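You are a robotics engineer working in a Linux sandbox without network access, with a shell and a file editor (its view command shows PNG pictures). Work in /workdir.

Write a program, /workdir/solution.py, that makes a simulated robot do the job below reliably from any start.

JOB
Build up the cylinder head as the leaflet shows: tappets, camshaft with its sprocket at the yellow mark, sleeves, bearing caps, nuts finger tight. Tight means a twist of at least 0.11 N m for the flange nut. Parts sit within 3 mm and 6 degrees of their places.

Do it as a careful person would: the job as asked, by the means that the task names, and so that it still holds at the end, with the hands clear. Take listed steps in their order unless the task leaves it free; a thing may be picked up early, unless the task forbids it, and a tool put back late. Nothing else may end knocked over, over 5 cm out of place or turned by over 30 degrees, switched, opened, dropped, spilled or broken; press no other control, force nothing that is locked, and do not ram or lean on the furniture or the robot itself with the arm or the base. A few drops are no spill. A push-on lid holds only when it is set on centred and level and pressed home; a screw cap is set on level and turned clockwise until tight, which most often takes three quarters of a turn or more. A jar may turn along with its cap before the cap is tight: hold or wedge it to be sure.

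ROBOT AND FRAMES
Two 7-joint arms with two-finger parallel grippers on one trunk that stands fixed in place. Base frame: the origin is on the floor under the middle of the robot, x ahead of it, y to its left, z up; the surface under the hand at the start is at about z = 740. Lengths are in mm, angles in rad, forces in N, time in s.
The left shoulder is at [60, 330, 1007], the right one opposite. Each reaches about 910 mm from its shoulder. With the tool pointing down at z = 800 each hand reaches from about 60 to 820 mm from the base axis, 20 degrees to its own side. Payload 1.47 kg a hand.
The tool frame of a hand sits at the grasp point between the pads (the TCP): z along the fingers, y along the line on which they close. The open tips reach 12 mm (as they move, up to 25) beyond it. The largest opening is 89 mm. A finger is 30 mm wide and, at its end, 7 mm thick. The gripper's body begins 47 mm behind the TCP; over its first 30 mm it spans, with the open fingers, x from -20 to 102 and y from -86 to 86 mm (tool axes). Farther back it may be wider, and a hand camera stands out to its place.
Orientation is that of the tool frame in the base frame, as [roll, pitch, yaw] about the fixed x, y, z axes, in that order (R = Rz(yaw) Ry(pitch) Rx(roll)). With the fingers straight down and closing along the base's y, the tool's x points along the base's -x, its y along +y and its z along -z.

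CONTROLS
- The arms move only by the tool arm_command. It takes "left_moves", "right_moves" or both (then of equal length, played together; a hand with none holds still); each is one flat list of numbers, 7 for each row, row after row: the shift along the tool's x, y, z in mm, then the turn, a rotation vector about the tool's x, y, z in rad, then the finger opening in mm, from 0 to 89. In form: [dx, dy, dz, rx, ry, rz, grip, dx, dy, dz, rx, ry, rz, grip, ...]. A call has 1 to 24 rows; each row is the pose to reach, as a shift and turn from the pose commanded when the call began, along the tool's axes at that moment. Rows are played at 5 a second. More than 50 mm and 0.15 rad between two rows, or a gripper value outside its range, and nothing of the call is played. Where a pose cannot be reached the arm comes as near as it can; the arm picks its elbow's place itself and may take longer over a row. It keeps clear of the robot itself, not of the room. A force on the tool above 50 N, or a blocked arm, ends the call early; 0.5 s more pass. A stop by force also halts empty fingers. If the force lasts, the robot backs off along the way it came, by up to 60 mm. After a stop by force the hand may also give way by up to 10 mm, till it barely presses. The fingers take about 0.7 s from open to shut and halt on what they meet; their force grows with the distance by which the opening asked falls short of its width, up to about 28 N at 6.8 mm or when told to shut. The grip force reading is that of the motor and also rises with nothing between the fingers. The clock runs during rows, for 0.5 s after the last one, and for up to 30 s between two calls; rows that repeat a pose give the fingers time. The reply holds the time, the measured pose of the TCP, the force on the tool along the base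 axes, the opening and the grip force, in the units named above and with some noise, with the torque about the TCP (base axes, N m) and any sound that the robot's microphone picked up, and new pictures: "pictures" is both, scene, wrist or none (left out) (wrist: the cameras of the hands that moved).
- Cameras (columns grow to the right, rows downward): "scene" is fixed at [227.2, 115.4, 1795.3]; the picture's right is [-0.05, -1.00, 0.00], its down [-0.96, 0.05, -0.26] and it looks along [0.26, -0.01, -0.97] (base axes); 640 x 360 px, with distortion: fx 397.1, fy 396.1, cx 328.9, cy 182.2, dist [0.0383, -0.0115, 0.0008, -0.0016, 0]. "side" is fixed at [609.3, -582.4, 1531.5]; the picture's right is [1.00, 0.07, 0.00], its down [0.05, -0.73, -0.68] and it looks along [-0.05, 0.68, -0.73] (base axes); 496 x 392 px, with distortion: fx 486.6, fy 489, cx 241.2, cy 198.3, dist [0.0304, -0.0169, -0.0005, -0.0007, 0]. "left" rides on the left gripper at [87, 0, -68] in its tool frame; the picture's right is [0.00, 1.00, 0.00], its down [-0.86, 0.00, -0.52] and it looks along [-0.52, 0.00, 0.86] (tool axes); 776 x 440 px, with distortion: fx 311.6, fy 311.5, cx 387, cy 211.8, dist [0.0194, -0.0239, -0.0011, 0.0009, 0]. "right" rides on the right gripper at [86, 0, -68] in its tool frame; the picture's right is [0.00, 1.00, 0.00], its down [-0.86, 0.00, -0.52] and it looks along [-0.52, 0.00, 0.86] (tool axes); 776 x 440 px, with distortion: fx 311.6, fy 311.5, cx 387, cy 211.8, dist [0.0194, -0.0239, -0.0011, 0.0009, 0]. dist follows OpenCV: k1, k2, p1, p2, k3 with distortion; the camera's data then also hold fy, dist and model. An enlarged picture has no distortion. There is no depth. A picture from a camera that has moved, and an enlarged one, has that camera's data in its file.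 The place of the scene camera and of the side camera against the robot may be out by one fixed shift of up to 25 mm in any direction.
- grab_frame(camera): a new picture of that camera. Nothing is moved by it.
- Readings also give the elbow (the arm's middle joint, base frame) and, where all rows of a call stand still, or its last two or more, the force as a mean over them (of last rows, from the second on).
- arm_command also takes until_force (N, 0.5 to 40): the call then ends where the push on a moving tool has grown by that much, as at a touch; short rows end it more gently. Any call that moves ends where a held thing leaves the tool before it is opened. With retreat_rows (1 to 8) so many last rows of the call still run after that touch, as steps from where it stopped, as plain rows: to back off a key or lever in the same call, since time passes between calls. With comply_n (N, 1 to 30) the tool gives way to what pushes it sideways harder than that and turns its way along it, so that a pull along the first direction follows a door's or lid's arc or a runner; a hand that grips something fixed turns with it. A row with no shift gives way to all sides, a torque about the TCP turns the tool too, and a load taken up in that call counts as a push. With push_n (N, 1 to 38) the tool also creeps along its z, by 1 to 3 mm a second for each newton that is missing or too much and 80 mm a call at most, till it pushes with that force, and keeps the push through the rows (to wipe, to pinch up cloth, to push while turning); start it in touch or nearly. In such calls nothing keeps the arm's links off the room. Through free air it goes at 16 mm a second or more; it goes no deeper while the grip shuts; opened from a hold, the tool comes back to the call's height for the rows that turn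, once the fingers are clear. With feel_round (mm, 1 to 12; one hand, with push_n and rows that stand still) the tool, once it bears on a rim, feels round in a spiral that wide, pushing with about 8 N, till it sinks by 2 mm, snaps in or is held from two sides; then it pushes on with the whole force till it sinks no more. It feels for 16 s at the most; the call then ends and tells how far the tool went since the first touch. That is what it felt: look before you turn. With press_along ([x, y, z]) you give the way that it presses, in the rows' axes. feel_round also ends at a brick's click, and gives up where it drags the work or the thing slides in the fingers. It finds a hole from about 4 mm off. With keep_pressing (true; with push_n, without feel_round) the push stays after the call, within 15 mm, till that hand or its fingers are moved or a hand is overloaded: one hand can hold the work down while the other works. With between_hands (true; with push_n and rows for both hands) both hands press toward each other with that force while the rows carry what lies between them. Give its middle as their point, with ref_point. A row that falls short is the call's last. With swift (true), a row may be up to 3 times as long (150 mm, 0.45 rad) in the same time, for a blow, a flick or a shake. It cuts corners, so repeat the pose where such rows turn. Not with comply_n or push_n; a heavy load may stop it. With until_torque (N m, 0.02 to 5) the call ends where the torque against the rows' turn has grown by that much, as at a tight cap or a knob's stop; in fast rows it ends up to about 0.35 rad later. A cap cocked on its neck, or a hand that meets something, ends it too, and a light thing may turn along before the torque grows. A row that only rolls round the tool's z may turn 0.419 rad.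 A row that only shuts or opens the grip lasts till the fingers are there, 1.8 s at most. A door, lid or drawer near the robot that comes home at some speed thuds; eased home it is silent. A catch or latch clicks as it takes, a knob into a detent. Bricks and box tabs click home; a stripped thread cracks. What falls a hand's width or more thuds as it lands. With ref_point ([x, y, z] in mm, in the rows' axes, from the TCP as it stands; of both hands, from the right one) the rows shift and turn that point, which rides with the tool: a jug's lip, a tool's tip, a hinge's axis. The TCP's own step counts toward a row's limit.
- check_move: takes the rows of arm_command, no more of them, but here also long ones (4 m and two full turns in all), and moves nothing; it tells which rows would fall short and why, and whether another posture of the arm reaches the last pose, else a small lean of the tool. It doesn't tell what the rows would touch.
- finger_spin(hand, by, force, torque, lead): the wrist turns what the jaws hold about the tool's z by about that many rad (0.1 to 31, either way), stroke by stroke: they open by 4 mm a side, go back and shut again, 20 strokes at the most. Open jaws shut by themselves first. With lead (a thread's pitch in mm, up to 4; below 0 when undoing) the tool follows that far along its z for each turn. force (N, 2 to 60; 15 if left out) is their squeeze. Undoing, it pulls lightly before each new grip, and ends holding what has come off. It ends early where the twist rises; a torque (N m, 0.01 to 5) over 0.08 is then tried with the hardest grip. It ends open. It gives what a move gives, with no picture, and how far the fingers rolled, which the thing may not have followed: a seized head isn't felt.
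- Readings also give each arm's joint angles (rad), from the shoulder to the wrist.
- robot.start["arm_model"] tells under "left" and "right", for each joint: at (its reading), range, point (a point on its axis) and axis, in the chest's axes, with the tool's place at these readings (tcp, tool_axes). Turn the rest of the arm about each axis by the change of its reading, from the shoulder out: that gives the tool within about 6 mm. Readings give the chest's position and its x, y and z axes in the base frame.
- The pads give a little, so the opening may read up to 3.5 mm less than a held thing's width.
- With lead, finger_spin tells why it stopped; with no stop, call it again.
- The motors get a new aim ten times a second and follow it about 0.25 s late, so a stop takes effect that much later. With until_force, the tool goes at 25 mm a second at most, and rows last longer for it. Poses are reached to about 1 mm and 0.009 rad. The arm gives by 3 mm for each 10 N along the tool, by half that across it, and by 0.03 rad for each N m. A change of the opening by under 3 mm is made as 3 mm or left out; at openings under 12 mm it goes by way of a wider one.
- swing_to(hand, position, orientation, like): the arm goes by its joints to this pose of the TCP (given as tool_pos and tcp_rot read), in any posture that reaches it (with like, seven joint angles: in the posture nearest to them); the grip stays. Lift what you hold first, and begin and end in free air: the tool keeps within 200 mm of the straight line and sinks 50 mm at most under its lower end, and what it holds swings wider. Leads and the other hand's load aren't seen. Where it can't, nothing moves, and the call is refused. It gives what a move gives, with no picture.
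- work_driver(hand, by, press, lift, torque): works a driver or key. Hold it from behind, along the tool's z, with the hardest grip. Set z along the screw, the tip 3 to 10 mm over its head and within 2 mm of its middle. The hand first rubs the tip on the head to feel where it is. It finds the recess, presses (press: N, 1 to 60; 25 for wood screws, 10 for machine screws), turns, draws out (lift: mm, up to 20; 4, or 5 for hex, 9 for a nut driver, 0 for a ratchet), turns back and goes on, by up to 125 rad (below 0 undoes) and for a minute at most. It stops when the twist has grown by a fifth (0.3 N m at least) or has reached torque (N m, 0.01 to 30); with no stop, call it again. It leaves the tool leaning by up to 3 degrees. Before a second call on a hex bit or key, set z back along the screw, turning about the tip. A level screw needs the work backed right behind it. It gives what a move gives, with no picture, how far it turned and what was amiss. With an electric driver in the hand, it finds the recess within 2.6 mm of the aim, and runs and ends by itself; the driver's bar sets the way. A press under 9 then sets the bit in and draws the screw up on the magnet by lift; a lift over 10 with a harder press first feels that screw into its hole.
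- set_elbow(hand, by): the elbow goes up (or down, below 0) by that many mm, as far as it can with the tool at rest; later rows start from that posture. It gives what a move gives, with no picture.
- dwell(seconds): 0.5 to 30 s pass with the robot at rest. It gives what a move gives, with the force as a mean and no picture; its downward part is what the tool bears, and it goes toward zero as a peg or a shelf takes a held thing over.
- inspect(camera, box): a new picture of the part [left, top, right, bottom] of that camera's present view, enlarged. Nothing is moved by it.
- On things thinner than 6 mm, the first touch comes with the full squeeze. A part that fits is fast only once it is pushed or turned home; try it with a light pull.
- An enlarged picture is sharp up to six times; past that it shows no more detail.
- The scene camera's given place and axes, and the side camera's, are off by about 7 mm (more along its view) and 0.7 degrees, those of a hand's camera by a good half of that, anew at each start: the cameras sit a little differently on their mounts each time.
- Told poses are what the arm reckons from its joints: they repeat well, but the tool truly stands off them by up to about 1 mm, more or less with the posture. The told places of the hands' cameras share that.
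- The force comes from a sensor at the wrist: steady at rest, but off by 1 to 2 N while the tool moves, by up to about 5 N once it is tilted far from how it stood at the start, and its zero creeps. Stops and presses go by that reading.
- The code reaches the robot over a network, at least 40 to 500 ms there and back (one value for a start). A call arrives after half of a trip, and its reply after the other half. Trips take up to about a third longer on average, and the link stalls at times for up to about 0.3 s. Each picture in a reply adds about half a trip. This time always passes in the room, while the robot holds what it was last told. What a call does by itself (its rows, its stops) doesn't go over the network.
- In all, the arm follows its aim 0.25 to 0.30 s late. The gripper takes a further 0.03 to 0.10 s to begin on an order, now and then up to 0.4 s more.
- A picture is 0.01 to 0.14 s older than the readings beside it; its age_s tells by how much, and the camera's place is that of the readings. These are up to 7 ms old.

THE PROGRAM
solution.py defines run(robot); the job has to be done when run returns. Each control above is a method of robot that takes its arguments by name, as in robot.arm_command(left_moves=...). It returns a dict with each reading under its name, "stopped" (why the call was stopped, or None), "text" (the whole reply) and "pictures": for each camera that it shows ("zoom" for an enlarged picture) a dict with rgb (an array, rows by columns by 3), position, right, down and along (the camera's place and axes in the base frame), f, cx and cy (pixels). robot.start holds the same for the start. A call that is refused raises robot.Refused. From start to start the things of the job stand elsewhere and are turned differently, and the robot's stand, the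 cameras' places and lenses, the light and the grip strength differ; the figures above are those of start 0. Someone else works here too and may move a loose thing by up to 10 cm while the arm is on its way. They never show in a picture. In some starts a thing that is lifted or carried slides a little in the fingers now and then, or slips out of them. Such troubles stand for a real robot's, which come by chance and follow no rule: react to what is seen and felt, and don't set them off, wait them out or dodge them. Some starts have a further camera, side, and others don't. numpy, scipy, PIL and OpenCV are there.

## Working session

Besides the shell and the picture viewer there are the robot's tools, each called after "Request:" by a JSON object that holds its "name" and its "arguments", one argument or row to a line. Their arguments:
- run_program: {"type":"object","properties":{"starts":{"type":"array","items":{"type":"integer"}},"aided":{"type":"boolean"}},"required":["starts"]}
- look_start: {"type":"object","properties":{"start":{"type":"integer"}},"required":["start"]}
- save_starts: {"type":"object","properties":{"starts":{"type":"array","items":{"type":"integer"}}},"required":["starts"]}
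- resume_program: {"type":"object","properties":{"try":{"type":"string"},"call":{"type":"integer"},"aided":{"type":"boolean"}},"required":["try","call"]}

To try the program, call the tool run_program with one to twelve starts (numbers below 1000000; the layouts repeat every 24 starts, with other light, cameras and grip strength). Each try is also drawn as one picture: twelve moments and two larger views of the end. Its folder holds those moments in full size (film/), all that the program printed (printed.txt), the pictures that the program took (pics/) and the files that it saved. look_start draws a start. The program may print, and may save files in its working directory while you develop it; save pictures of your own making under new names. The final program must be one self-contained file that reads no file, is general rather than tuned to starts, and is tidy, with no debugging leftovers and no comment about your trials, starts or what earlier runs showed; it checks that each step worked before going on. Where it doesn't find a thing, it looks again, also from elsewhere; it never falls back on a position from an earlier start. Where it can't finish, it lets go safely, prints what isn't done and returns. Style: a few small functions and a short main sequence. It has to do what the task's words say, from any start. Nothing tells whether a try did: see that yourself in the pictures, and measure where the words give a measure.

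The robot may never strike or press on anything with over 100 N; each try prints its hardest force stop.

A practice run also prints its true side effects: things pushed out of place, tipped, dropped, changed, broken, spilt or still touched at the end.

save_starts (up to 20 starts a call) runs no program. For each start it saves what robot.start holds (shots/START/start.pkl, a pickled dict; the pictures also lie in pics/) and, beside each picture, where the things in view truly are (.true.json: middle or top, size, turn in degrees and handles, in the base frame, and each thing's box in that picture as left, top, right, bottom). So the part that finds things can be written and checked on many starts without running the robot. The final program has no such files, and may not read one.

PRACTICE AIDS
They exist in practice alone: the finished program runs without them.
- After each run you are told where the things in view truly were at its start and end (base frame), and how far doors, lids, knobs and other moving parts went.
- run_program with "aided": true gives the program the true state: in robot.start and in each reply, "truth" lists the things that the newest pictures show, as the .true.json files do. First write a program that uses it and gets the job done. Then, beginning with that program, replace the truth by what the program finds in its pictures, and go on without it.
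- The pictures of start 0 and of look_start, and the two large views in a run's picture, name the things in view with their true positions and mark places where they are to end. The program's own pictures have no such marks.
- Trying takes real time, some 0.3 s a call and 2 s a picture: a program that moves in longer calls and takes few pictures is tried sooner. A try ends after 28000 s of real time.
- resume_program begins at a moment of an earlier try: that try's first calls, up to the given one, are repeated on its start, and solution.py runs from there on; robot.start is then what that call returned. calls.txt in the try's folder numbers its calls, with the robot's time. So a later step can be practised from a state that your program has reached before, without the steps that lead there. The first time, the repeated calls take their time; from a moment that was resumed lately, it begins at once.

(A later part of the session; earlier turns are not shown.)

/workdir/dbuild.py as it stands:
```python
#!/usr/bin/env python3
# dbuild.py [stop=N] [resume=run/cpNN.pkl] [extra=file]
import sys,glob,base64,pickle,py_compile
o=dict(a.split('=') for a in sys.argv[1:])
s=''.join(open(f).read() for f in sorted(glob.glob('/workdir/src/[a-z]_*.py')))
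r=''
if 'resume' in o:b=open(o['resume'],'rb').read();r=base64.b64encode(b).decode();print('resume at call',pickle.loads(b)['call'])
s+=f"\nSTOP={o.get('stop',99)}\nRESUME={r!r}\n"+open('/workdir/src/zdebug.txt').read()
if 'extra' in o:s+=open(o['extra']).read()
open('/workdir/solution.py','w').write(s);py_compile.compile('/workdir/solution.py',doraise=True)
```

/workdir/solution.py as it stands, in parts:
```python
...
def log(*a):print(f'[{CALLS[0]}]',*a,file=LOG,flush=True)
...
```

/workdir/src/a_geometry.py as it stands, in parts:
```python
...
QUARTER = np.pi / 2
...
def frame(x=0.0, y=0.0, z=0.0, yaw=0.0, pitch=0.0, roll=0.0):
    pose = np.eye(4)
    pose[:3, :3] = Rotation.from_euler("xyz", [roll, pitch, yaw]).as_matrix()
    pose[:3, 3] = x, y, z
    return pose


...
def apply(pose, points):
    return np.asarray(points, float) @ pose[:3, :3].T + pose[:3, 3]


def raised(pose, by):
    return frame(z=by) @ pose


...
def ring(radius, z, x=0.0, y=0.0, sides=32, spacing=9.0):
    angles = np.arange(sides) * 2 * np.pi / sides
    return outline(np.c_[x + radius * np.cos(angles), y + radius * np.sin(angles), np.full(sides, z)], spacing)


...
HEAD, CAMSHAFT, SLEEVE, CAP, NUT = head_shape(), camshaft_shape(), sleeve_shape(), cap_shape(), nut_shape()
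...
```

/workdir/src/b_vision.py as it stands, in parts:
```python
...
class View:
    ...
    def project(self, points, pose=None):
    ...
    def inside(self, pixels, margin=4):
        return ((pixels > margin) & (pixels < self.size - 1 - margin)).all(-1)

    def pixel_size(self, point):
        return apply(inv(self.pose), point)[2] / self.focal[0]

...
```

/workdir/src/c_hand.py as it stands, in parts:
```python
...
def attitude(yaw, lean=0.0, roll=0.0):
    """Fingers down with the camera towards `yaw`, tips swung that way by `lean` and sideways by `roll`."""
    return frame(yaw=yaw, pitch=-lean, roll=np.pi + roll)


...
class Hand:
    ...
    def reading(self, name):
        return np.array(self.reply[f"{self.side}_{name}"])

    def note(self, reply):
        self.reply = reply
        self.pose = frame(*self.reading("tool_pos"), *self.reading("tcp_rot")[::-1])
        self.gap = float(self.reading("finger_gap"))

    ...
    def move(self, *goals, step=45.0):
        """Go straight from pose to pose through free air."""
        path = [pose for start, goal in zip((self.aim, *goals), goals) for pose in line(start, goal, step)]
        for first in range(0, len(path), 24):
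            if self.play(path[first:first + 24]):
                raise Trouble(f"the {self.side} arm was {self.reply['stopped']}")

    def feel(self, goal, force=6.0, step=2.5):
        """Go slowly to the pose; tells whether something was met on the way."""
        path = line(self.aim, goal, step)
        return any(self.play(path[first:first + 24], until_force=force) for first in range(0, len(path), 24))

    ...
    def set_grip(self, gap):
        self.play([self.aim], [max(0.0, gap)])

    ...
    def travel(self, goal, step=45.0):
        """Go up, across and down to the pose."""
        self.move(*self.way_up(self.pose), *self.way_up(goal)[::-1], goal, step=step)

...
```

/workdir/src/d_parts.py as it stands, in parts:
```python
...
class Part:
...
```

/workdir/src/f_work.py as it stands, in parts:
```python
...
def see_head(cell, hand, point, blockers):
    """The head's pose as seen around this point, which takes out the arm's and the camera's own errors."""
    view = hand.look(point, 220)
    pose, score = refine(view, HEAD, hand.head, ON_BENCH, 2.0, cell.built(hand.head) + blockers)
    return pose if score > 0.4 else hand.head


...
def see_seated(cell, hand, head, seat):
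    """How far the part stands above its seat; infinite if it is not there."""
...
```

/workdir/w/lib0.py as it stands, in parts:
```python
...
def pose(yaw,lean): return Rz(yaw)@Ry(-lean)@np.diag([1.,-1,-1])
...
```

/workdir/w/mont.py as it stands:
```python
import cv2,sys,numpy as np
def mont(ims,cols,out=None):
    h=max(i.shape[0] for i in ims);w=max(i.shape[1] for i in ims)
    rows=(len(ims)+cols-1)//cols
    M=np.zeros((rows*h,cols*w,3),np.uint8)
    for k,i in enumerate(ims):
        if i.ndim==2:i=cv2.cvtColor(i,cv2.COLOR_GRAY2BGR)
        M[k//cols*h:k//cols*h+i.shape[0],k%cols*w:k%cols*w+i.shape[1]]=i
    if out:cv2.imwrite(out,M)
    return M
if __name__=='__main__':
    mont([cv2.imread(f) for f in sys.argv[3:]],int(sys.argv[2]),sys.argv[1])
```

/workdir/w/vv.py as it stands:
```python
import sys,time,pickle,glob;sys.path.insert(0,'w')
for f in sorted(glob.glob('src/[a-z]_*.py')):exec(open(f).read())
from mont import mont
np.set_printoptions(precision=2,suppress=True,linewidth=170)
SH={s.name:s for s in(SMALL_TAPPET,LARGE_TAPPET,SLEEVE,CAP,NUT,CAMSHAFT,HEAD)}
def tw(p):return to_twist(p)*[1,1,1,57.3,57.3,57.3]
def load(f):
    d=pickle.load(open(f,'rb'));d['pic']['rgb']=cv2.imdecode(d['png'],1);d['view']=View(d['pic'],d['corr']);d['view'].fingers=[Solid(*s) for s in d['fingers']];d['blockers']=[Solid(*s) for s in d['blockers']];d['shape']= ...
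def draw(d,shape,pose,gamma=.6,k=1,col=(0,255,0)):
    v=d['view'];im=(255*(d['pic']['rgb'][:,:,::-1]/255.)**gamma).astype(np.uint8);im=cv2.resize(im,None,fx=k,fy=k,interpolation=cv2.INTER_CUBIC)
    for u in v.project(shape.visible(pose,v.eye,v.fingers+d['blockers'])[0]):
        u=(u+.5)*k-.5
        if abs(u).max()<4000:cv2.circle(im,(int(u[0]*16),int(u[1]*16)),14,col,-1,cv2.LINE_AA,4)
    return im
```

```bash
cd /workdir && grep -v "set_grip\|INSERTED\|STOCK" runs/017_start0/log.txt | cut -c1-200
```

```text
[191] PICK sleeve left at [554.26 276.76] [ -0.   0. -10.] -> [-50. -26.] [-0.  0.  2.] drop 12 comfort 41 86 t 259
[195]   fit pick sleeve d [-0.02 -0.02  0.    0.    0.    1.54] score 0.99
[197]   play <genexpr> l 11 err [-0.24  0.01 -0.22] z 771.7 F [-0.5 -0.2  0. ] T [ 0.03 -0.07  0.  ] gap 22.8  
[201]   fit see_held sleeve d [ 0.53 -0.35  0.   -0.03  0.33 -0.  ] score 0.80
[201]   fit see_held sleeve d [ 0.47 -0.34  0.06 -0.04  0.41  0.  ] score 0.80
[201]   fit see_held sleeve d [ 0.   -0.   -0.   -0.03 -0.    0.  ] score 0.80
[202]   fit see_head head d [0.03 0.33 0.32 0.01 0.01 0.12] score 0.83
[204]   play <genexpr> l 12 err [-0.24  0.39  0.21] z 886.2 F [ 0.1 -0.3 -0.5] T [ 0.01  0.   -0.02] gap 12.0  
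[204] home [-0.24  0.39 12.21] tool axes [ -0.34  -0.42 -12.21]
[207]   fit see_seated sleeve d [ 0.13  0.14  0.09 -0.13  0.42 -0.  ] score 0.33
[207]   fit see_seated sleeve d [ 0.15  0.08  0.27 -0.02  0.8   0.  ] score 0.47
[207]   fit see_seated sleeve d [ 0.14  0.31 -0.57  0.43  1.23 -0.  ] score 0.92
[207]   fit see_seated sleeve d [ 0.38  0.05  0.31  0.06 -0.13 -0.  ] score 0.35
[207] SEATED 7.43
[207] CHECKPOINT 8 call 207 t 304
[209] PICK sleeve left at [456.42 325.27] [-0.  0.  0.] -> [ 50. -26.] [ -0.   0. -38.] drop 16 comfort 24 50 t 317
[213]   fit pick sleeve d [-0.01  0.01  0.    0.    0.    0.  ] score 0.99
[215]   play <genexpr> l 10 err [ 0.08  0.58 -0.12] z 771.8 F [-0.6  0.  -0.2] T [ 0.   -0.09 -0.01] gap 23.3  
[219]   fit see_held sleeve d [ 0.02 -0.6  -0.02 -0.03  0.58  0.  ] score 0.89
[219]   fit see_held sleeve d [ 0.45 -0.59 -0.44 -0.02  0.35  0.  ] score 0.87
[219]   fit see_held sleeve d [-0.   -0.02  0.   -0.03 -0.    0.  ] score 0.86
[220]   fit see_head head d [-0.03  0.49  0.31  0.03 -0.    0.06] score 0.84
[222]   play settle l 2 err [-0.07 -0.16 -0.03] z 914.5 F [-0.6 -0.3  0.1] T [ 0.04 -0.09 -0.01] gap 11.5  
[223]   play <genexpr> l 10 err [ 0.33  0.14 -0.33] z 889.2 F [-0.7 -0.1 -0.3] T [-0.03 -0.09  0.  ] gap 11.5  
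[223] home [ 0.33  0.14 15.67] tool axes [ -0.01  -0.38 -15.67]
[226]   fit see_seated sleeve d [ 0.2  -0.1  -0.85  0.21  0.35  0.  ] score 0.25
[226]   fit see_seated sleeve d [ 0.1  -0.35  0.1   0.47  0.27 -0.  ] score 0.42
[226]   fit see_seated sleeve d [ 0.41  0.16 -0.4   1.86  0.77 -0.01] score 0.86
[226]   fit see_seated sleeve d [ 0.37 -0.28  0.3   0.17  0.31  0.  ] score 0.47
[226] SEATED 7.6
[226] CHECKPOINT 9 call 226 t 354
[228] PICK bearing cap left at [614.84 351.15] [ -0.  -0. -31.] -> [-50.   0.] [-0.  0.  2.] drop 8 comfort 54 62 t 358
[232]   fit pick bearing cap d [-0.27  0.36  0.    0.    0.   -0.01] score 0.68
[232]   fit pick bearing cap d [-0.   -0.05  0.    0.    0.    0.01] score 0.44
[234]   play <genexpr> l 11 err [0.22 0.39 0.51] z 776.5 F [-0.3 -0.1  0. ] T [ 0.   -0.04  0.01] gap 30.7  
[238]   fit see_held bearing cap d [ 0.1  -0.75 -0.   -0.01 -0.43 -0.02] score 0.75
[238]   fit see_held bearing cap d [ 1.35 -0.75 -1.35  0.01  0.6  -0.02] score 0.88
[238]   fit see_held bearing cap d [-0.14 -0.05  0.17 -0.01 -0.11  0.02] score 0.84
[239]   fit see_head head d [ 0.2   0.16  0.32 -0.   -0.    0.06] score 0.81
[241]   play settle l 2 err [-0.15  0.17  0.14] z 919.8 F [-0.7 -0.2 -0.4] T [ 0.02 -0.09  0.  ] gap 19.9  
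[242]   play <genexpr> l 11 err [-0.15 -0.13  6.84] z 901.5 F [-0.8  0.   0.4] T [ 0.   -0.07 -0.01] gap 19.9 stopped in row 11 (left hand): the force on the tool changed by as much as  
[243]   play press l 2 err [ -0.5  -0.7 -15.2] z 886.3 F [-0.6  0.7 -0.1] T [ 0.   -0.05  0.01] gap 19.9 stopped in row 2 (left hand): it sank and bears again, or is held from two  
[243] home [-0.65 -0.83 -0.36] tool axes [-0.68  0.81  0.36]
[247]   fit see_seated bearing cap d [-0.31  0.23  1.73  0.71 -0.23  0.32] score 0.88
[247]   fit see_seated bearing cap d [-0.44  0.01 -2.49  0.51  0.13  0.36] score 0.88
[247]   fit see_seated bearing cap d [-0.12 -0.09 -2.74 -0.9  -0.59  0.25] score 0.35
[247]   fit see_seated bearing cap d [ 0.42 -0.08  0.13  0.06  0.23 -0.01] score 0.22
[247] SEATED 1.51
[247] CHECKPOINT 10 call 247 t 420
[249] PICK bearing cap left at [746.32 365.09] [ -0. -20.  74.] -> [50.  0.] [ -0. -20. -88.] drop 0 comfort 56 64 t 425
[253]   fit pick bearing cap d [ 0.11 -0.08  0.    0.    0.    0.02] score 0.83
[253]   fit pick bearing cap d [-0.01  0.08  0.    0.    0.    0.05] score 0.46
[255]   play settle l 2 err [-1.54  0.04 -1.48] z 789.8 F [-0.4  0.4 -0.2] T [-0.04 -0.06 -0.02] gap 82.3  
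[256]   play <genexpr> l 10 err [ 0.06  0.14 -0.28] z 766.0 F [-0.4 -0.1 -0.1] T [ 0.01 -0.06 -0.02] gap 82.3  
[261]   fit see_held bearing cap d [-0.2  -0.04 -0.05 -0.01 -0.09 -0.  ] score 0.86
[261]   fit see_held bearing cap d [ 0.22 -0.04 -0.32 -0.01  0.42 -0.02] score 0.88
[261]   fit see_held bearing cap d [-0.   -0.    0.   -0.01 -0.01 -0.01] score 0.89
[262]   fit see_head head d [-0.09  0.39 -0.79 -0.01  0.01 -0.03] score 0.77
[264]   play <genexpr> l 14 err [ 0.36  0.25 15.83] z 891.4 F [-1.2  0.   0.7] T [ 0.02 -0.11  0.06] gap 72.0 stopped in row 11 (left hand): the force on the tool changed by as much as  
[265]   play press l 2 err [ -0.3  -0.5 -15.5] z 875.9 F [-1.4  0.1  0.8] T [ 0.01 -0.15  0.06] gap 72.0 stopped in row 2 (left hand): it sank and bears again, or is held from two  
[265] home [ 0.06 -0.25  0.33] tool axes [ 0.35 -0.06 -0.23]
[268]   fit see_seated bearing cap d [ 0.14  0.    1.43 -0.1  -0.29 -0.42] score 0.87
[268]   fit see_seated bearing cap d [ 0.16 -0.02 -2.51 -0.14 -0.3  -0.4 ] score 0.83
[268]   fit see_seated bearing cap d [ 0.42 -0.36 -0.36  0.55  0.41 -0.72] score 0.31
[268]   fit see_seated bearing cap d [-0.16 -0.14 -0.5   0.29 -0.33  0.2 ] score 0.21
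[268] SEATED 1.43
[268] CHECKPOINT 11 call 268 t 470
```

```bash
cd /workdir/runs/017_start0; python3 ../../w/mont.py ../../w/a.png 2 v0202*.jpg v0207*.jpg v0226*.jpg v0238*.jpg v0247*.jpg v0268*.jpg; python3 -c "
import json;d=json.load(open('../../shots/0/pics/000_side.true.json'));print(d.keys());print([ (k,v) for k,v in d.items() if k!='things']);print(d['things'][7:9])"
```

```text
dict_keys(['time_s', 'things'])
[('time_s', 0.0)]
[{'name': 'dowel sleeve', 'centre': [457.0, 325.0, 748.0], 'size': [12.0, 12.0, 16.0], 'yaw': -48.0, 'tilt': 0, 'foot_top_z': [740.0, 756.0], 'box': [196, 139, 201, 147]}, {'name': 'bearing cap', 'centre': [615.0, 351.0, 750.0], 'size': [20.0, 72.0, 21.0], 'yaw': -121.0, 'tilt': 0, 'foot_top_z': [740.0, 761.0], 'box': [249, 129, 276, 149]}]
```

View /workdir/w/a.png

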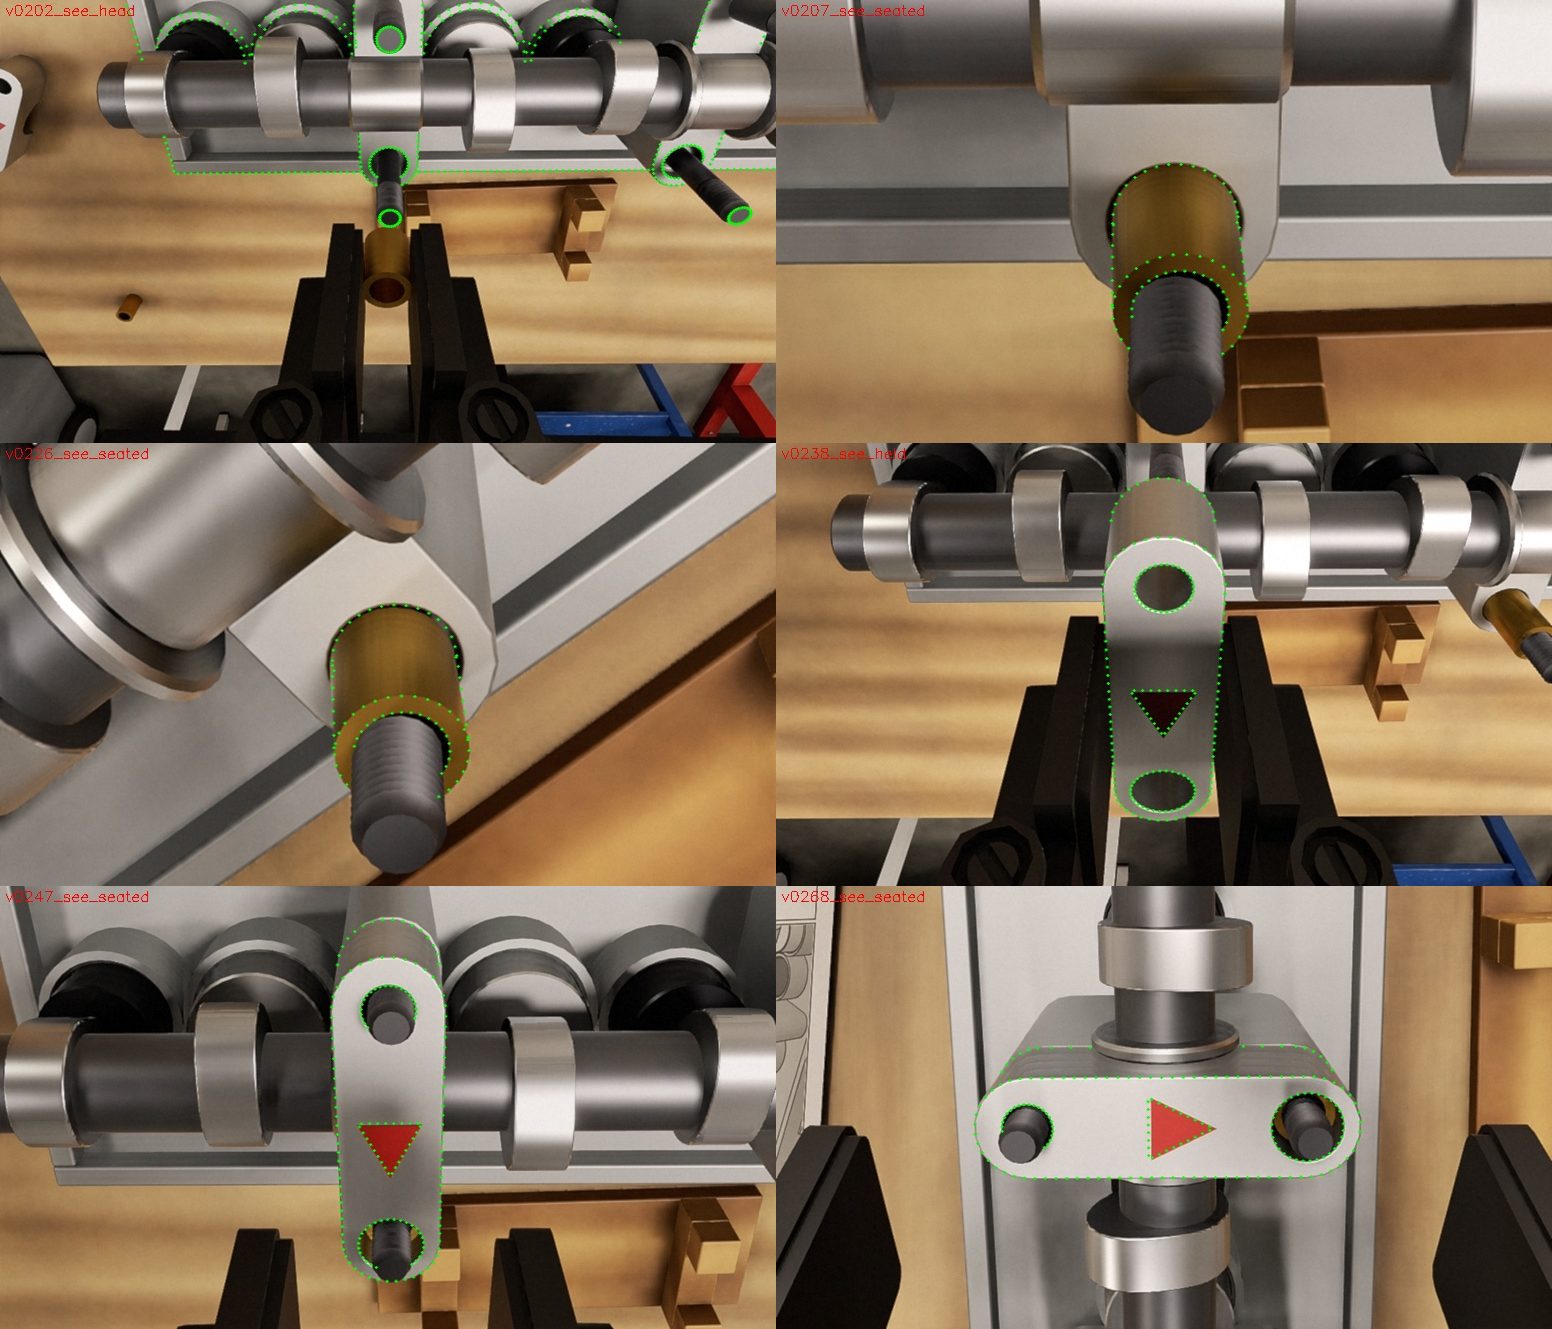

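```bash
cd /workdir; cat > w/t9.py <<'E'
exec(open('w/vv.py').read())
ims=[]
for f in sorted(glob.glob('runs/016_start0/v*see_seated.pkl')+glob.glob('runs/016_start0/v*see_head.pkl')+glob.glob('runs/017_start0/v02[02]*see_head.pkl')):
    d=load(f);v=d['view'];head=frame(676.3,90.2,740,np.radians(-88.3))
    for x in(-50,50):
        c=apply(head,[x,-26,109.7]);u=v.project([c])[0];ps=v.pixel_size(c)
        if v.inside(u,12/ps) and ps<.3:
            h=14/ps;M=np.array([[150/h,0,150-u[0]*150/h],[0,150/h,150-u[1]*150/h]])
            im=cv2.warpAffine((255*(d['pic']['rgb'][:,:,::-1]/255.)**.55).astype(np.uint8),M,(300,300),flags=cv2.INTER_CUBIC)
            ray=v.eye-c;cv2.putText(im,'%s %.0fdeg'%(f[-20:-4],np.degrees(np.arctan2(norm(ray[:2]),ray[2]))),(2,12),0,.4,(0,0,255),1);ims.append(im)
ims=ims[:10];ims+=[ims[0]*0]*(-len(ims)%5)
cv2.imwrite('w/a.png',np.vstack([np.hstack(ims[i:i+5]) for i in range(0,len(ims),5)]))
E
python3 w/t9.py; ls runs/003_start0/pics runs/004_start0/pics runs/004_start0 runs/003_start0| head -60
```

```text
runs/003_start0:
calls.txt
film
film.png
head.png
headz.png
leaf.png
leafz1.png
leafz2.png
leafz3.png
leafz4.png
out.pkl
pics
printed.txt
solution.py

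runs/003_start0/pics:
000_left.json
000_left.png
000_right.json
000_right.png
000_scene.json
000_scene.png
000_side.json
000_side.png
003_right.json
003_right.png
004_zoom.json
004_zoom.png
005_zoom.json
005_zoom.png
006_zoom.json
006_zoom.png
007_zoom.json
007_zoom.png
010_right.json
010_right.png
011_zoom.json
011_zoom.png

runs/004_start0:
calls.txt
film
film.png
head_top.png
leaf.png
lf00.png
lf01.png
lf02.png
lf03.png
lf04.png
lf05.png
lf06.png
lf07.png
lf08.png
lf09.png
lf10.png
lf11.png
pics
printed.txt
```

View /workdir/w/a.png

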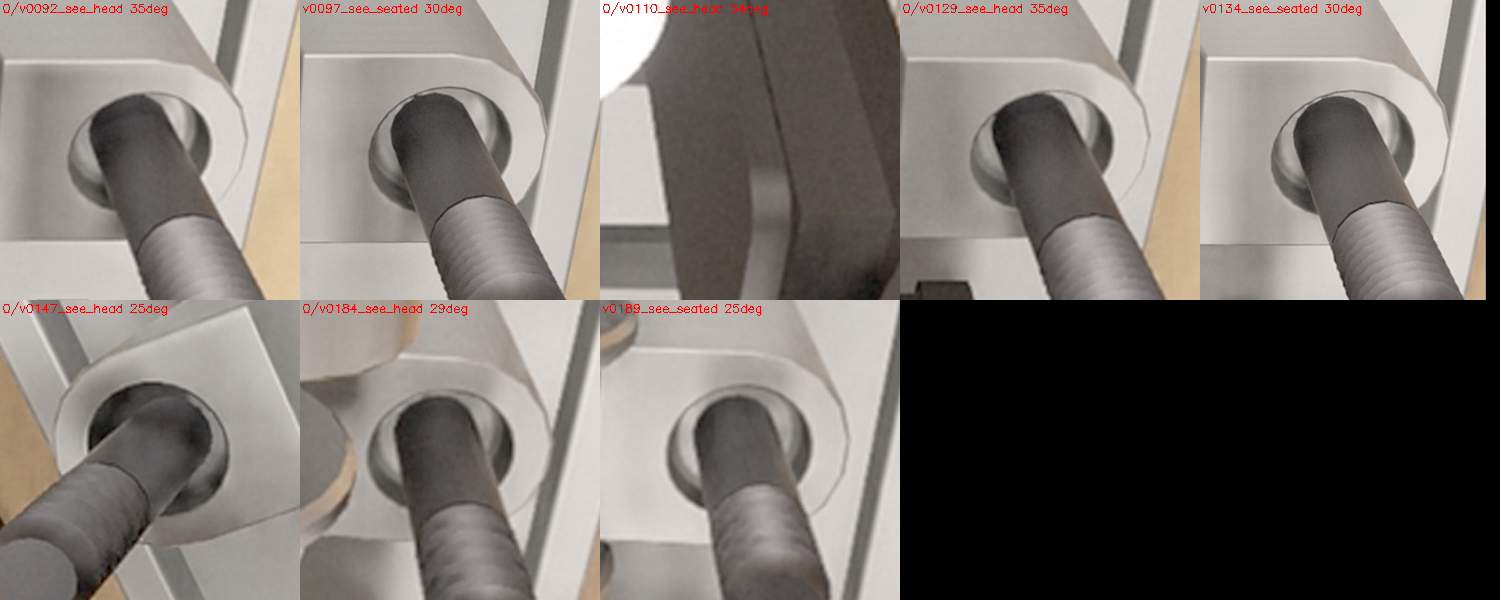

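```bash
cd /workdir; cat > w/t9.py <<'E'
exec(open('w/vv.py').read())
ims=[]
for f in ['runs/016_start0/v0092_see_head.pkl','runs/016_start0/v0129_see_head.pkl','runs/016_start0/v0147_see_head.pkl','runs/016_start0/v0184_see_head.pkl']:
    d=load(f);v=d['view'];head=d['pose']
    for x in(-50,50):
        c=apply(head,[x,-26,109.7]);u=v.project([c])[0];ps=v.pixel_size(c)
        if v.inside(u,12/ps) and ps<.3:
            h=10/ps;k=200/h;M=np.array([[k,0,200-u[0]*k],[0,k,200-u[1]*k]])
            im=cv2.warpAffine((255*(d['pic']['rgb'][:,:,::-1]/255.)**.55).astype(np.uint8),M,(400,400),flags=cv2.INTER_CUBIC)
            for r,z,col in (6.65,109.7,(0,255,0)),(6.65,108.2,(255,0,0)),(6.65,106.7,(0,0,255)),(4,108.2,(255,0,0)),(4,106.7,(0,0,255)):
                for p in v.project(apply(head,ring(r,z,x,-26)[:,:3])):cv2.circle(im,tuple(((p-u)*k+200).astype(int).tolist()),1,col,-1)
            ims.append(im)
cv2.imwrite('w/a.png',np.hstack(ims[:4]))
E
python3 w/t9.py
```

```text
(no output)
```

View /workdir/w/a.png

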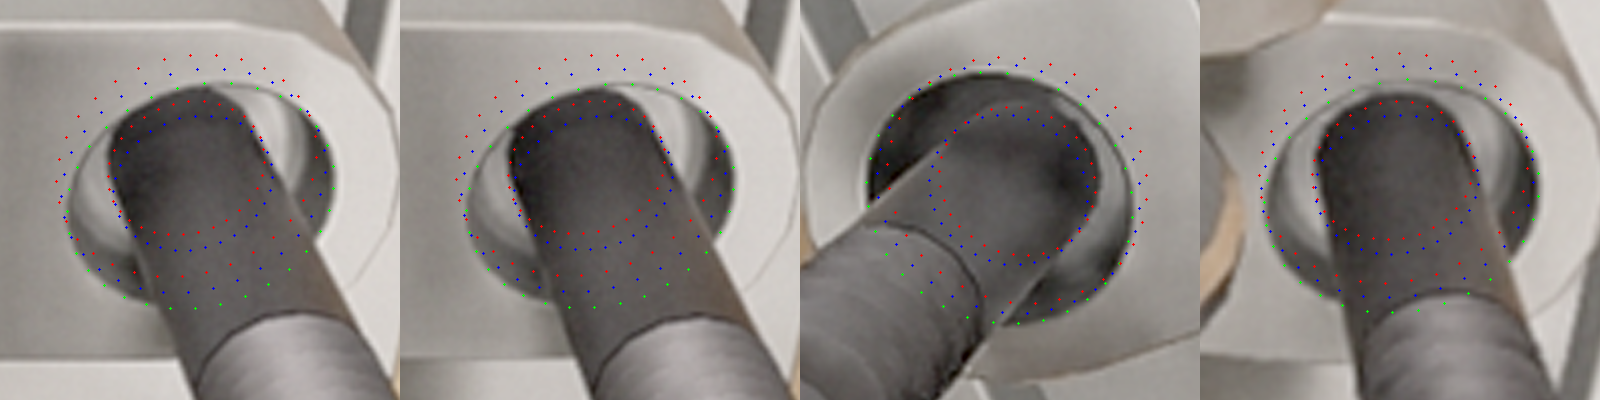

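View /workdir/runs/004_start0/leaf.png

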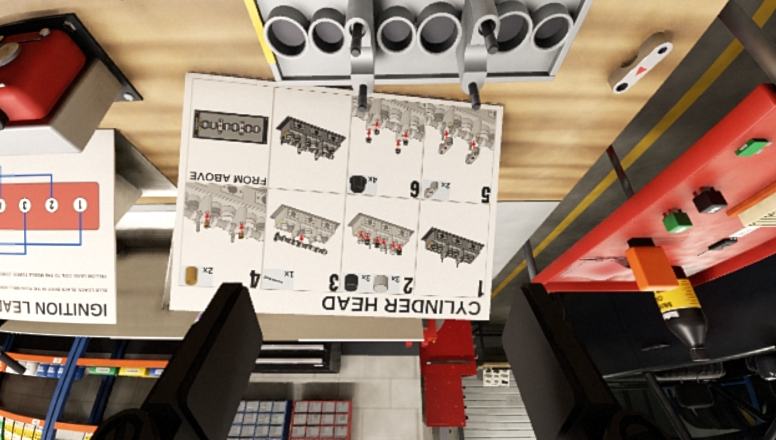

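```bash
cd /workdir/runs/004_start0; python3 ../../w/mont.py ../../w/a.png 3 lf0[0-9].png lf1*.png; python3 -c "
import cv2;a=cv2.imread('../../w/a.png');print(a.shape);cv2.imwrite('../../w/b.png',cv2.resize(a,None,fx=.6,fy=.6,interpolation=cv2.INTER_AREA))"
```

```text
(1772, 2328, 3)
```

View /workdir/w/b.png

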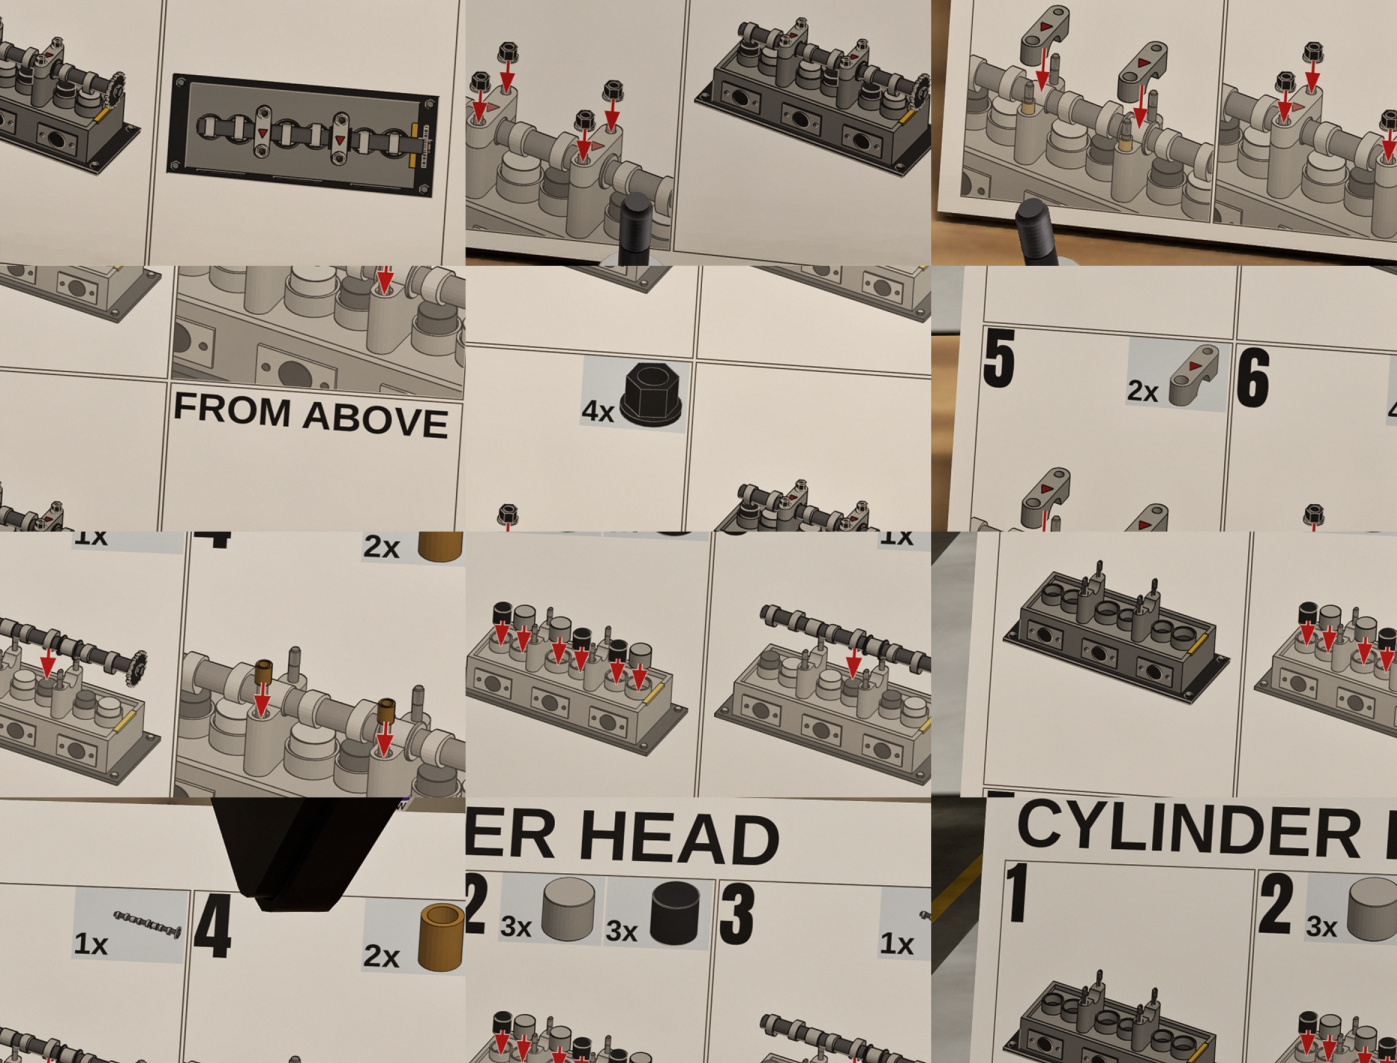

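```bash
cd /workdir/runs/004_start0; python3 -c "
import cv2,numpy as np;a=cv2.imread('lf02.png')[60:330,60:420];b=cv2.imread('lf07.png')[150:420,60:420]
cv2.imwrite('../../w/b.png',cv2.resize(np.hstack([a,b]),None,fx=2,fy=2,interpolation=cv2.INTER_CUBIC))"
```

```text
(no output)
```

View /workdir/w/b.png

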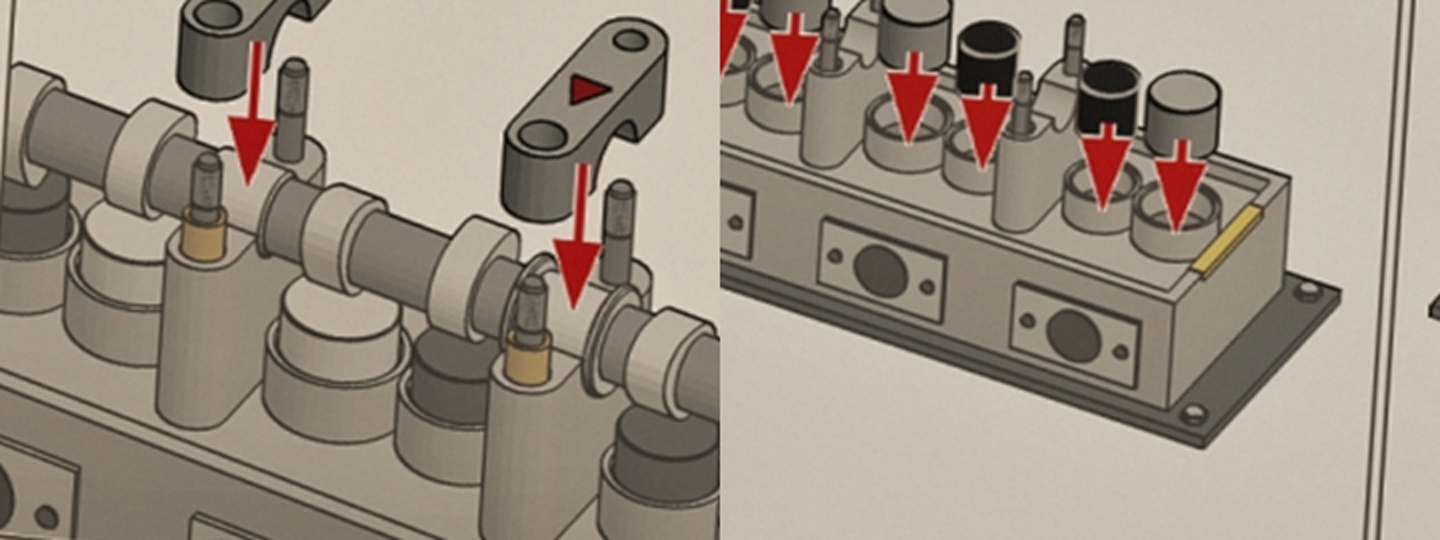

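```bash
cd /workdir
cat > w/x4.py <<'E'
def experiment(cell):
    r=ROBOT[0];h=cell.hands[0]
    def show(tag):log(tag,'tip z %.1f'%(h.pose[2,3]-24.8),h.reading('tool_pos'),'F',h.reading('wrist_force'),'gap',h.gap,h.reply['stopped'] or '',[l for l in h.reply['text'].split('\n') if not l.startswith(('left_','right_','chest','time_s','left joints'))])
    for x,grip,z in (-50,3,120.5),(50,9,127):
        h.grip=20.
        g=h.head@frame(x,-26-7,z+24.8)@attitude(QUARTER)
        h.travel(raised(g,30));h.feel(g);show('at')
        h.set_grip(grip);show('gripped')
        for k in range(1,17):
            h.reply=r.arm_command(left_moves=[0,0,1.2,0,0,0,grip]*3);h.note(h.reply);show(k)
            if h.reading('wrist_force')[2]>38:break
        h.aim=h.pose;h.move(raised(h.pose,1));h.set_grip(20);h.move(raised(h.aim,45));show('up')
        see_seated(cell,h,h.head,Part(SLEEVE,frame(x,-26,103.7)))
E
./dbuild.py resume=runs/017_start0/cp09.pkl extra=w/x4.py
```

```text
resume at call 226
```

Request:
{"name": "resume_program", "arguments": {
  "try": "017_start0",
  "call": 226,
  "aided": true
}}

```text
start 0: the program ran to its end; ended at 441 s after 46 calls; force stops 0; side effects: none; picture: runs/018_start0/film.png
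truly, at the start (base frame, mm): small tappet middle [468.0, 260.0, 754.0], turned 34.0 degrees; large tappet middle [439.0, 50.0, 754.0], turned 5.0 degrees; large tappet middle [467.0, -10.0, 754.0], turned -71.0 degrees; small tappet middle [419.0, 204.0, 754.0], turned -128.0 degrees; small tappet middle [472.0, 105.0, 754.0], turned -176.0 degrees; large tappet middle [500.0, -145.0, 754.0], turned -95.0 degrees; camshaft middle [544.0, 51.0, 774.0], turned -87.0 degrees; dowel sleeve middle [457.0, 325.0, 748.0], turned -48.0 degrees; bearing cap middle [615.0, 351.0, 750.0], turned -121.0 degrees; dowel sleeve middle [555.0, 277.0, 748.0], turned 46.0 degrees; bearing cap middle [747.0, 364.0, 750.0], turned 74.0 degrees; flange nut middle [615.0, -173.0, 746.0], turned 3.0 degrees; flange nut middle [611.0, -133.0, 746.0], turned -50.0 degrees; flange nut middle [670.0, -209.0, 746.0], turned -29.0 degrees; flange nut middle [590.0, -211.0, 746.0], turned 65.0 degrees; camshaft rest middle [542.0, 67.0, 757.0], turned -87.0 degrees
truly, at the end (base frame, mm): large tappet middle [677.0, 109.0, 815.0], turned -116.0 degrees; small tappet middle [680.0, 9.0, 815.0], turned -170.0 degrees; small tappet middle [678.0, 70.0, 815.0], turned 119.0 degrees; large tappet middle [681.0, -29.0, 815.0], turned -167.0 degrees; camshaft middle [678.0, 75.0, 849.0], turned -88.0 degrees; dowel sleeve middle [653.0, 39.0, 855.0], turned -85.0 degrees; bearing cap middle [615.0, 351.0, 750.0], turned -121.0 degrees; dowel sleeve middle [650.0, 139.0, 854.0], turned 51.0 degrees; bearing cap middle [747.0, 364.0, 750.0], turned 74.0 degrees; flange nut middle [615.0, -173.0, 746.0], turned 3.0 degrees; flange nut middle [611.0, -133.0, 746.0], turned -50.0 degrees; flange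 nut middle [670.0, -209.0, 746.0], turned -29.0 degrees; flange nut middle [590.0, -211.0, 746.0], turned 65.0 degrees; camshaft rest middle [542.0, 67.0, 757.0], turned -87.0 degrees; leaflet middle [888.0, 5.0, 873.0], turned -97.0 degrees; plug boot middle [581.0, -323.0, 749.0], turned -178.0 degrees
```

```bash
cd /workdir && grep -v "  play" runs/018_start0/log.txt | cut -c1-200
```

```text
[228] at tip z 860.1 [642.1 140.2 884.9] F [-0.1  0.  -0.3] gap 18.7  []
[229] gripped tip z 860.1 [642.  139.6 884.9] F [-0.2 -0.3 -0.5] gap 12.0  []
[230] 1 tip z 860.1 [642.  139.6 884.9] F [-0.7  0.1  1.7] gap 12.0  []
[231] 2 tip z 860.1 [642.  139.5 884.9] F [-1.4  0.5  3.5] gap 12.0  []
[232] 3 tip z 859.9 [642.1 139.5 884.7] F [-1.8  0.6  4.5] gap 12.0  []
[233] 4 tip z 859.7 [642.2 139.4 884.5] F [-2.7  0.7  5.9] gap 12.0  []
[234] 5 tip z 859.4 [642.4 139.3 884.2] F [-3.4  1.1  7.4] gap 12.0  []
[235] 6 tip z 859.0 [642.5 139.2 883.8] F [-4.2  1.4  8.7] gap 12.0  []
[236] 7 tip z 858.9 [642.5 139.1 883.7] F [-6.   2.  10.7] gap 12.0  []
[237] 8 tip z 858.9 [642.3 139.  883.7] F [-6.1  1.2 11.8] gap 12.0  []
[238] 9 tip z 858.5 [642.3 139.  883.3] F [-6.4  1.3 12.7] gap 12.0  []
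[239] 10 tip z 857.6 [642.6 138.9 882.4] F [-6.6  1.3 13.9] gap 12.0  []
[240] 11 tip z 857.3 [642.7 138.9 882.1] F [-7.4  1.5 14.7] gap 12.0  []
[241] 12 tip z 856.5 [642.6 139.1 881.3] F [-5.2  1.1 14.7] gap 12.0  []
[242] 13 tip z 854.6 [642.9 139.  879.4] F [-5.8  2.2 14.8] gap 12.0  []
[243] 14 tip z 854.4 [643.  139.  879.2] F [-6.3  2.5 15.9] gap 12.0  []
[244] 15 tip z 853.4 [643.5 139.1 878.2] F [-6.3  2.6 15.9] gap 12.0  []
[245] 16 tip z 851.7 [643.8 139.  876.5] F [-5.8  2.4 15.1] gap 11.5  []
[248] up tip z 887.4 [642.3 139.7 912.2] F [-0.6 -0.1 -0.2] gap 19.9  []
[249]   fit see_seated sleeve d [ 0.44  0.1   2.32 -0.16  0.11  0.  ] score 0.96
[249]   fit see_seated sleeve d [ 0.44  0.15 -1.59 -0.16  0.12  0.  ] score 0.97
[249]   fit see_seated sleeve d [ 0.47  0.28 -1.56  1.36  0.24  0.01] score 0.50
[249]   fit see_seated sleeve d [ 0.48 -0.08  0.05  0.34 -0.15 -0.  ] score 0.45
[249] SEATED 2.41
[251] at tip z 866.5 [645.4  39.7 891.3] F [-0.5 -0.5  0.3] gap 19.9  []
[252] gripped tip z 866.6 [645.4  39.5 891.4] F [-0.5 -0.8  0.3] gap 7.9  []
[253] 1 tip z 865.7 [645.3  39.4 890.5] F [-0.4 -0.6  0.2] gap 7.9  []
[254] 2 tip z 865.3 [645.4  39.4 890.1] F [-0.2 -0.2  1.2] gap 7.9  []
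[255] 3 tip z 864.7 [645.8  39.7 889.5] F [-1.   0.4  3.2] gap 7.9  []
[256] 4 tip z 864.6 [645.8  39.6 889.4] F [-1.9  0.9  4.8] gap 7.9  []
[257] 5 tip z 864.3 [646.1  39.6 889.1] F [-2.5  1.   5.7] gap 7.9  []
[258] 6 tip z 864.2 [646.   39.6 889. ] F [-1.4  0.9  7.1] gap 7.9  []
[259] 7 tip z 863.9 [646.2  39.2 888.7] F [-1.4  1.1  7.6] gap 7.9  []
[260] 8 tip z 863.4 [646.2  39.2 888.2] F [-1.9  1.4  8.8] gap 7.9  []
[261] 9 tip z 863.4 [646.2  39.2 888.2] F [-2.4  1.7  9.5] gap 7.9  []
[262] 10 tip z 863.4 [646.2  39.2 888.2] F [-3.1  2.  10.7] gap 8.4  []
[263] 11 tip z 863.1 [646.2  39.1 887.9] F [-3.6  2.3 11.9] gap 8.4  []
[264] 12 tip z 863.1 [646.2  39.2 887.9] F [-4.1  1.7 13.2] gap 7.9  []
[265] 13 tip z 863.1 [646.1  39.1 887.9] F [-5.6  2.4 15.7] gap 8.4  []
[266] 14 tip z 862.8 [646.   39.  887.6] F [-6.2  3.7 17.9] gap 8.4  []
[267] 15 tip z 862.7 [646.   39.1 887.5] F [-7.2  3.3 18.6] gap 8.4  []
[268] 16 tip z 862.7 [646.   39.1 887.5] F [-7.9  3.6 19.9] gap 8.4  []
[271] up tip z 893.0 [645.4  39.6 917.8] F [-0.8 -0.1 -0.2] gap 19.9  []
[272]   fit see_seated sleeve d [ 0.51  0.3   0.27 -0.14  0.4   0.  ] score 0.43
[272]   fit see_seated sleeve d [ 0.56  0.52 -0.12 -0.44  0.03  0.  ] score 0.97
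[272]   fit see_seated sleeve d [ 0.5   0.63 -2.01  1.25  0.4   0.01] score 0.58
[272]   fit see_seated sleeve d [ 0.55  0.1  -0.23  0.15 -0.21  0.  ] score 0.33
[272] SEATED 3.88
```

```bash
cd /workdir && cat > w/x4.py <<'E'
def experiment(cell):
    r=ROBOT[0];h=cell.hands[0]
    def show(tag):log(tag,'tip z %.1f'%(h.pose[2,3]-24.8),h.reading('tool_pos'),'F',h.reading('wrist_force'),'gap',h.gap,h.reply['stopped'] or '',[l for l in h.reply['text'].split('\n') if not l.startswith(('left_','right_','chest','time_s','left joints'))])
    for x,grip,z in (50,9,124),(-50,9,123):
        h.grip=20.
        g=h.head@frame(x,-26-7,z+24.8)@attitude(QUARTER)
        h.travel(raised(g,30));h.feel(g);show('at')
        h.set_grip(grip);show('gripped')
        for k in range(1,22):
            h.reply=r.arm_command(left_moves=[-.7*(x<0),0,2,0,0,0,grip]*3);h.note(h.reply);show(k)
            if norm(h.reading('wrist_force'))>45 or h.reply['stopped']:break
        h.aim=h.pose;h.move(raised(h.pose,1));h.aim=h.pose;h.move(raised(h.pose,2));h.set_grip(20);h.move(raised(h.aim,45));show('up')
        see_seated(cell,h,h.head,Part(SLEEVE,frame(x,-26,103.7)))
E
./dbuild.py resume=runs/017_start0/cp09.pkl extra=w/x4.py
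```

```text
resume at call 226
```

Request:
{"name": "resume_program", "arguments": {
  "try": "017_start0",
  "call": 226,
  "aided": true
}}

```text
start 0: the program ran to its end; ended at 451 s after 54 calls; force stops 0; side effects: none; picture: runs/019_start0/film.png
truly, at the start (base frame, mm): small tappet middle [468.0, 260.0, 754.0], turned 34.0 degrees; large tappet middle [439.0, 50.0, 754.0], turned 5.0 degrees; large tappet middle [467.0, -10.0, 754.0], turned -71.0 degrees; small tappet middle [419.0, 204.0, 754.0], turned -128.0 degrees; small tappet middle [472.0, 105.0, 754.0], turned -176.0 degrees; large tappet middle [500.0, -145.0, 754.0], turned -95.0 degrees; camshaft middle [544.0, 51.0, 774.0], turned -87.0 degrees; dowel sleeve middle [457.0, 325.0, 748.0], turned -48.0 degrees; bearing cap middle [615.0, 351.0, 750.0], turned -121.0 degrees; dowel sleeve middle [555.0, 277.0, 748.0], turned 46.0 degrees; bearing cap middle [747.0, 364.0, 750.0], turned 74.0 degrees; flange nut middle [615.0, -173.0, 746.0], turned 3.0 degrees; flange nut middle [611.0, -133.0, 746.0], turned -50.0 degrees; flange nut middle [670.0, -209.0, 746.0], turned -29.0 degrees; flange nut middle [590.0, -211.0, 746.0], turned 65.0 degrees; camshaft rest middle [542.0, 67.0, 757.0], turned -87.0 degrees
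truly, at the end (base frame, mm): small tappet middle [674.0, 208.0, 815.0], turned 49.0 degrees; large tappet middle [675.0, 171.0, 815.0], turned -24.0 degrees; large tappet middle [677.0, 109.0, 815.0], turned -116.0 degrees; small tappet middle [680.0, 9.0, 815.0], turned -170.0 degrees; small tappet middle [678.0, 70.0, 815.0], turned 119.0 degrees; large tappet middle [681.0, -29.0, 815.0], turned -167.0 degrees; camshaft middle [678.0, 75.0, 849.0], turned -88.0 degrees; dowel sleeve middle [653.0, 39.0, 853.0], turned -87.0 degrees; bearing cap middle [615.0, 351.0, 750.0], turned -121.0 degrees; dowel sleeve middle [650.0, 139.0, 853.0], turned 55.0 degrees; bearing cap middle [747.0, 364.0, 750.0], turned 74.0 degrees; flange nut middle [615.0, -173.0, 746.0], turned 3.0 degrees; flange nut middle [611.0, -133.0, 746.0], turned -50.0 degrees; flange nut middle [670.0, -209.0, 746.0], turned -29.0 degrees; flange nut middle [590.0, -211.0, 746.0], turned 65.0 degrees; camshaft rest middle [542.0, 67.0, 757.0], turned -87.0 degrees
```

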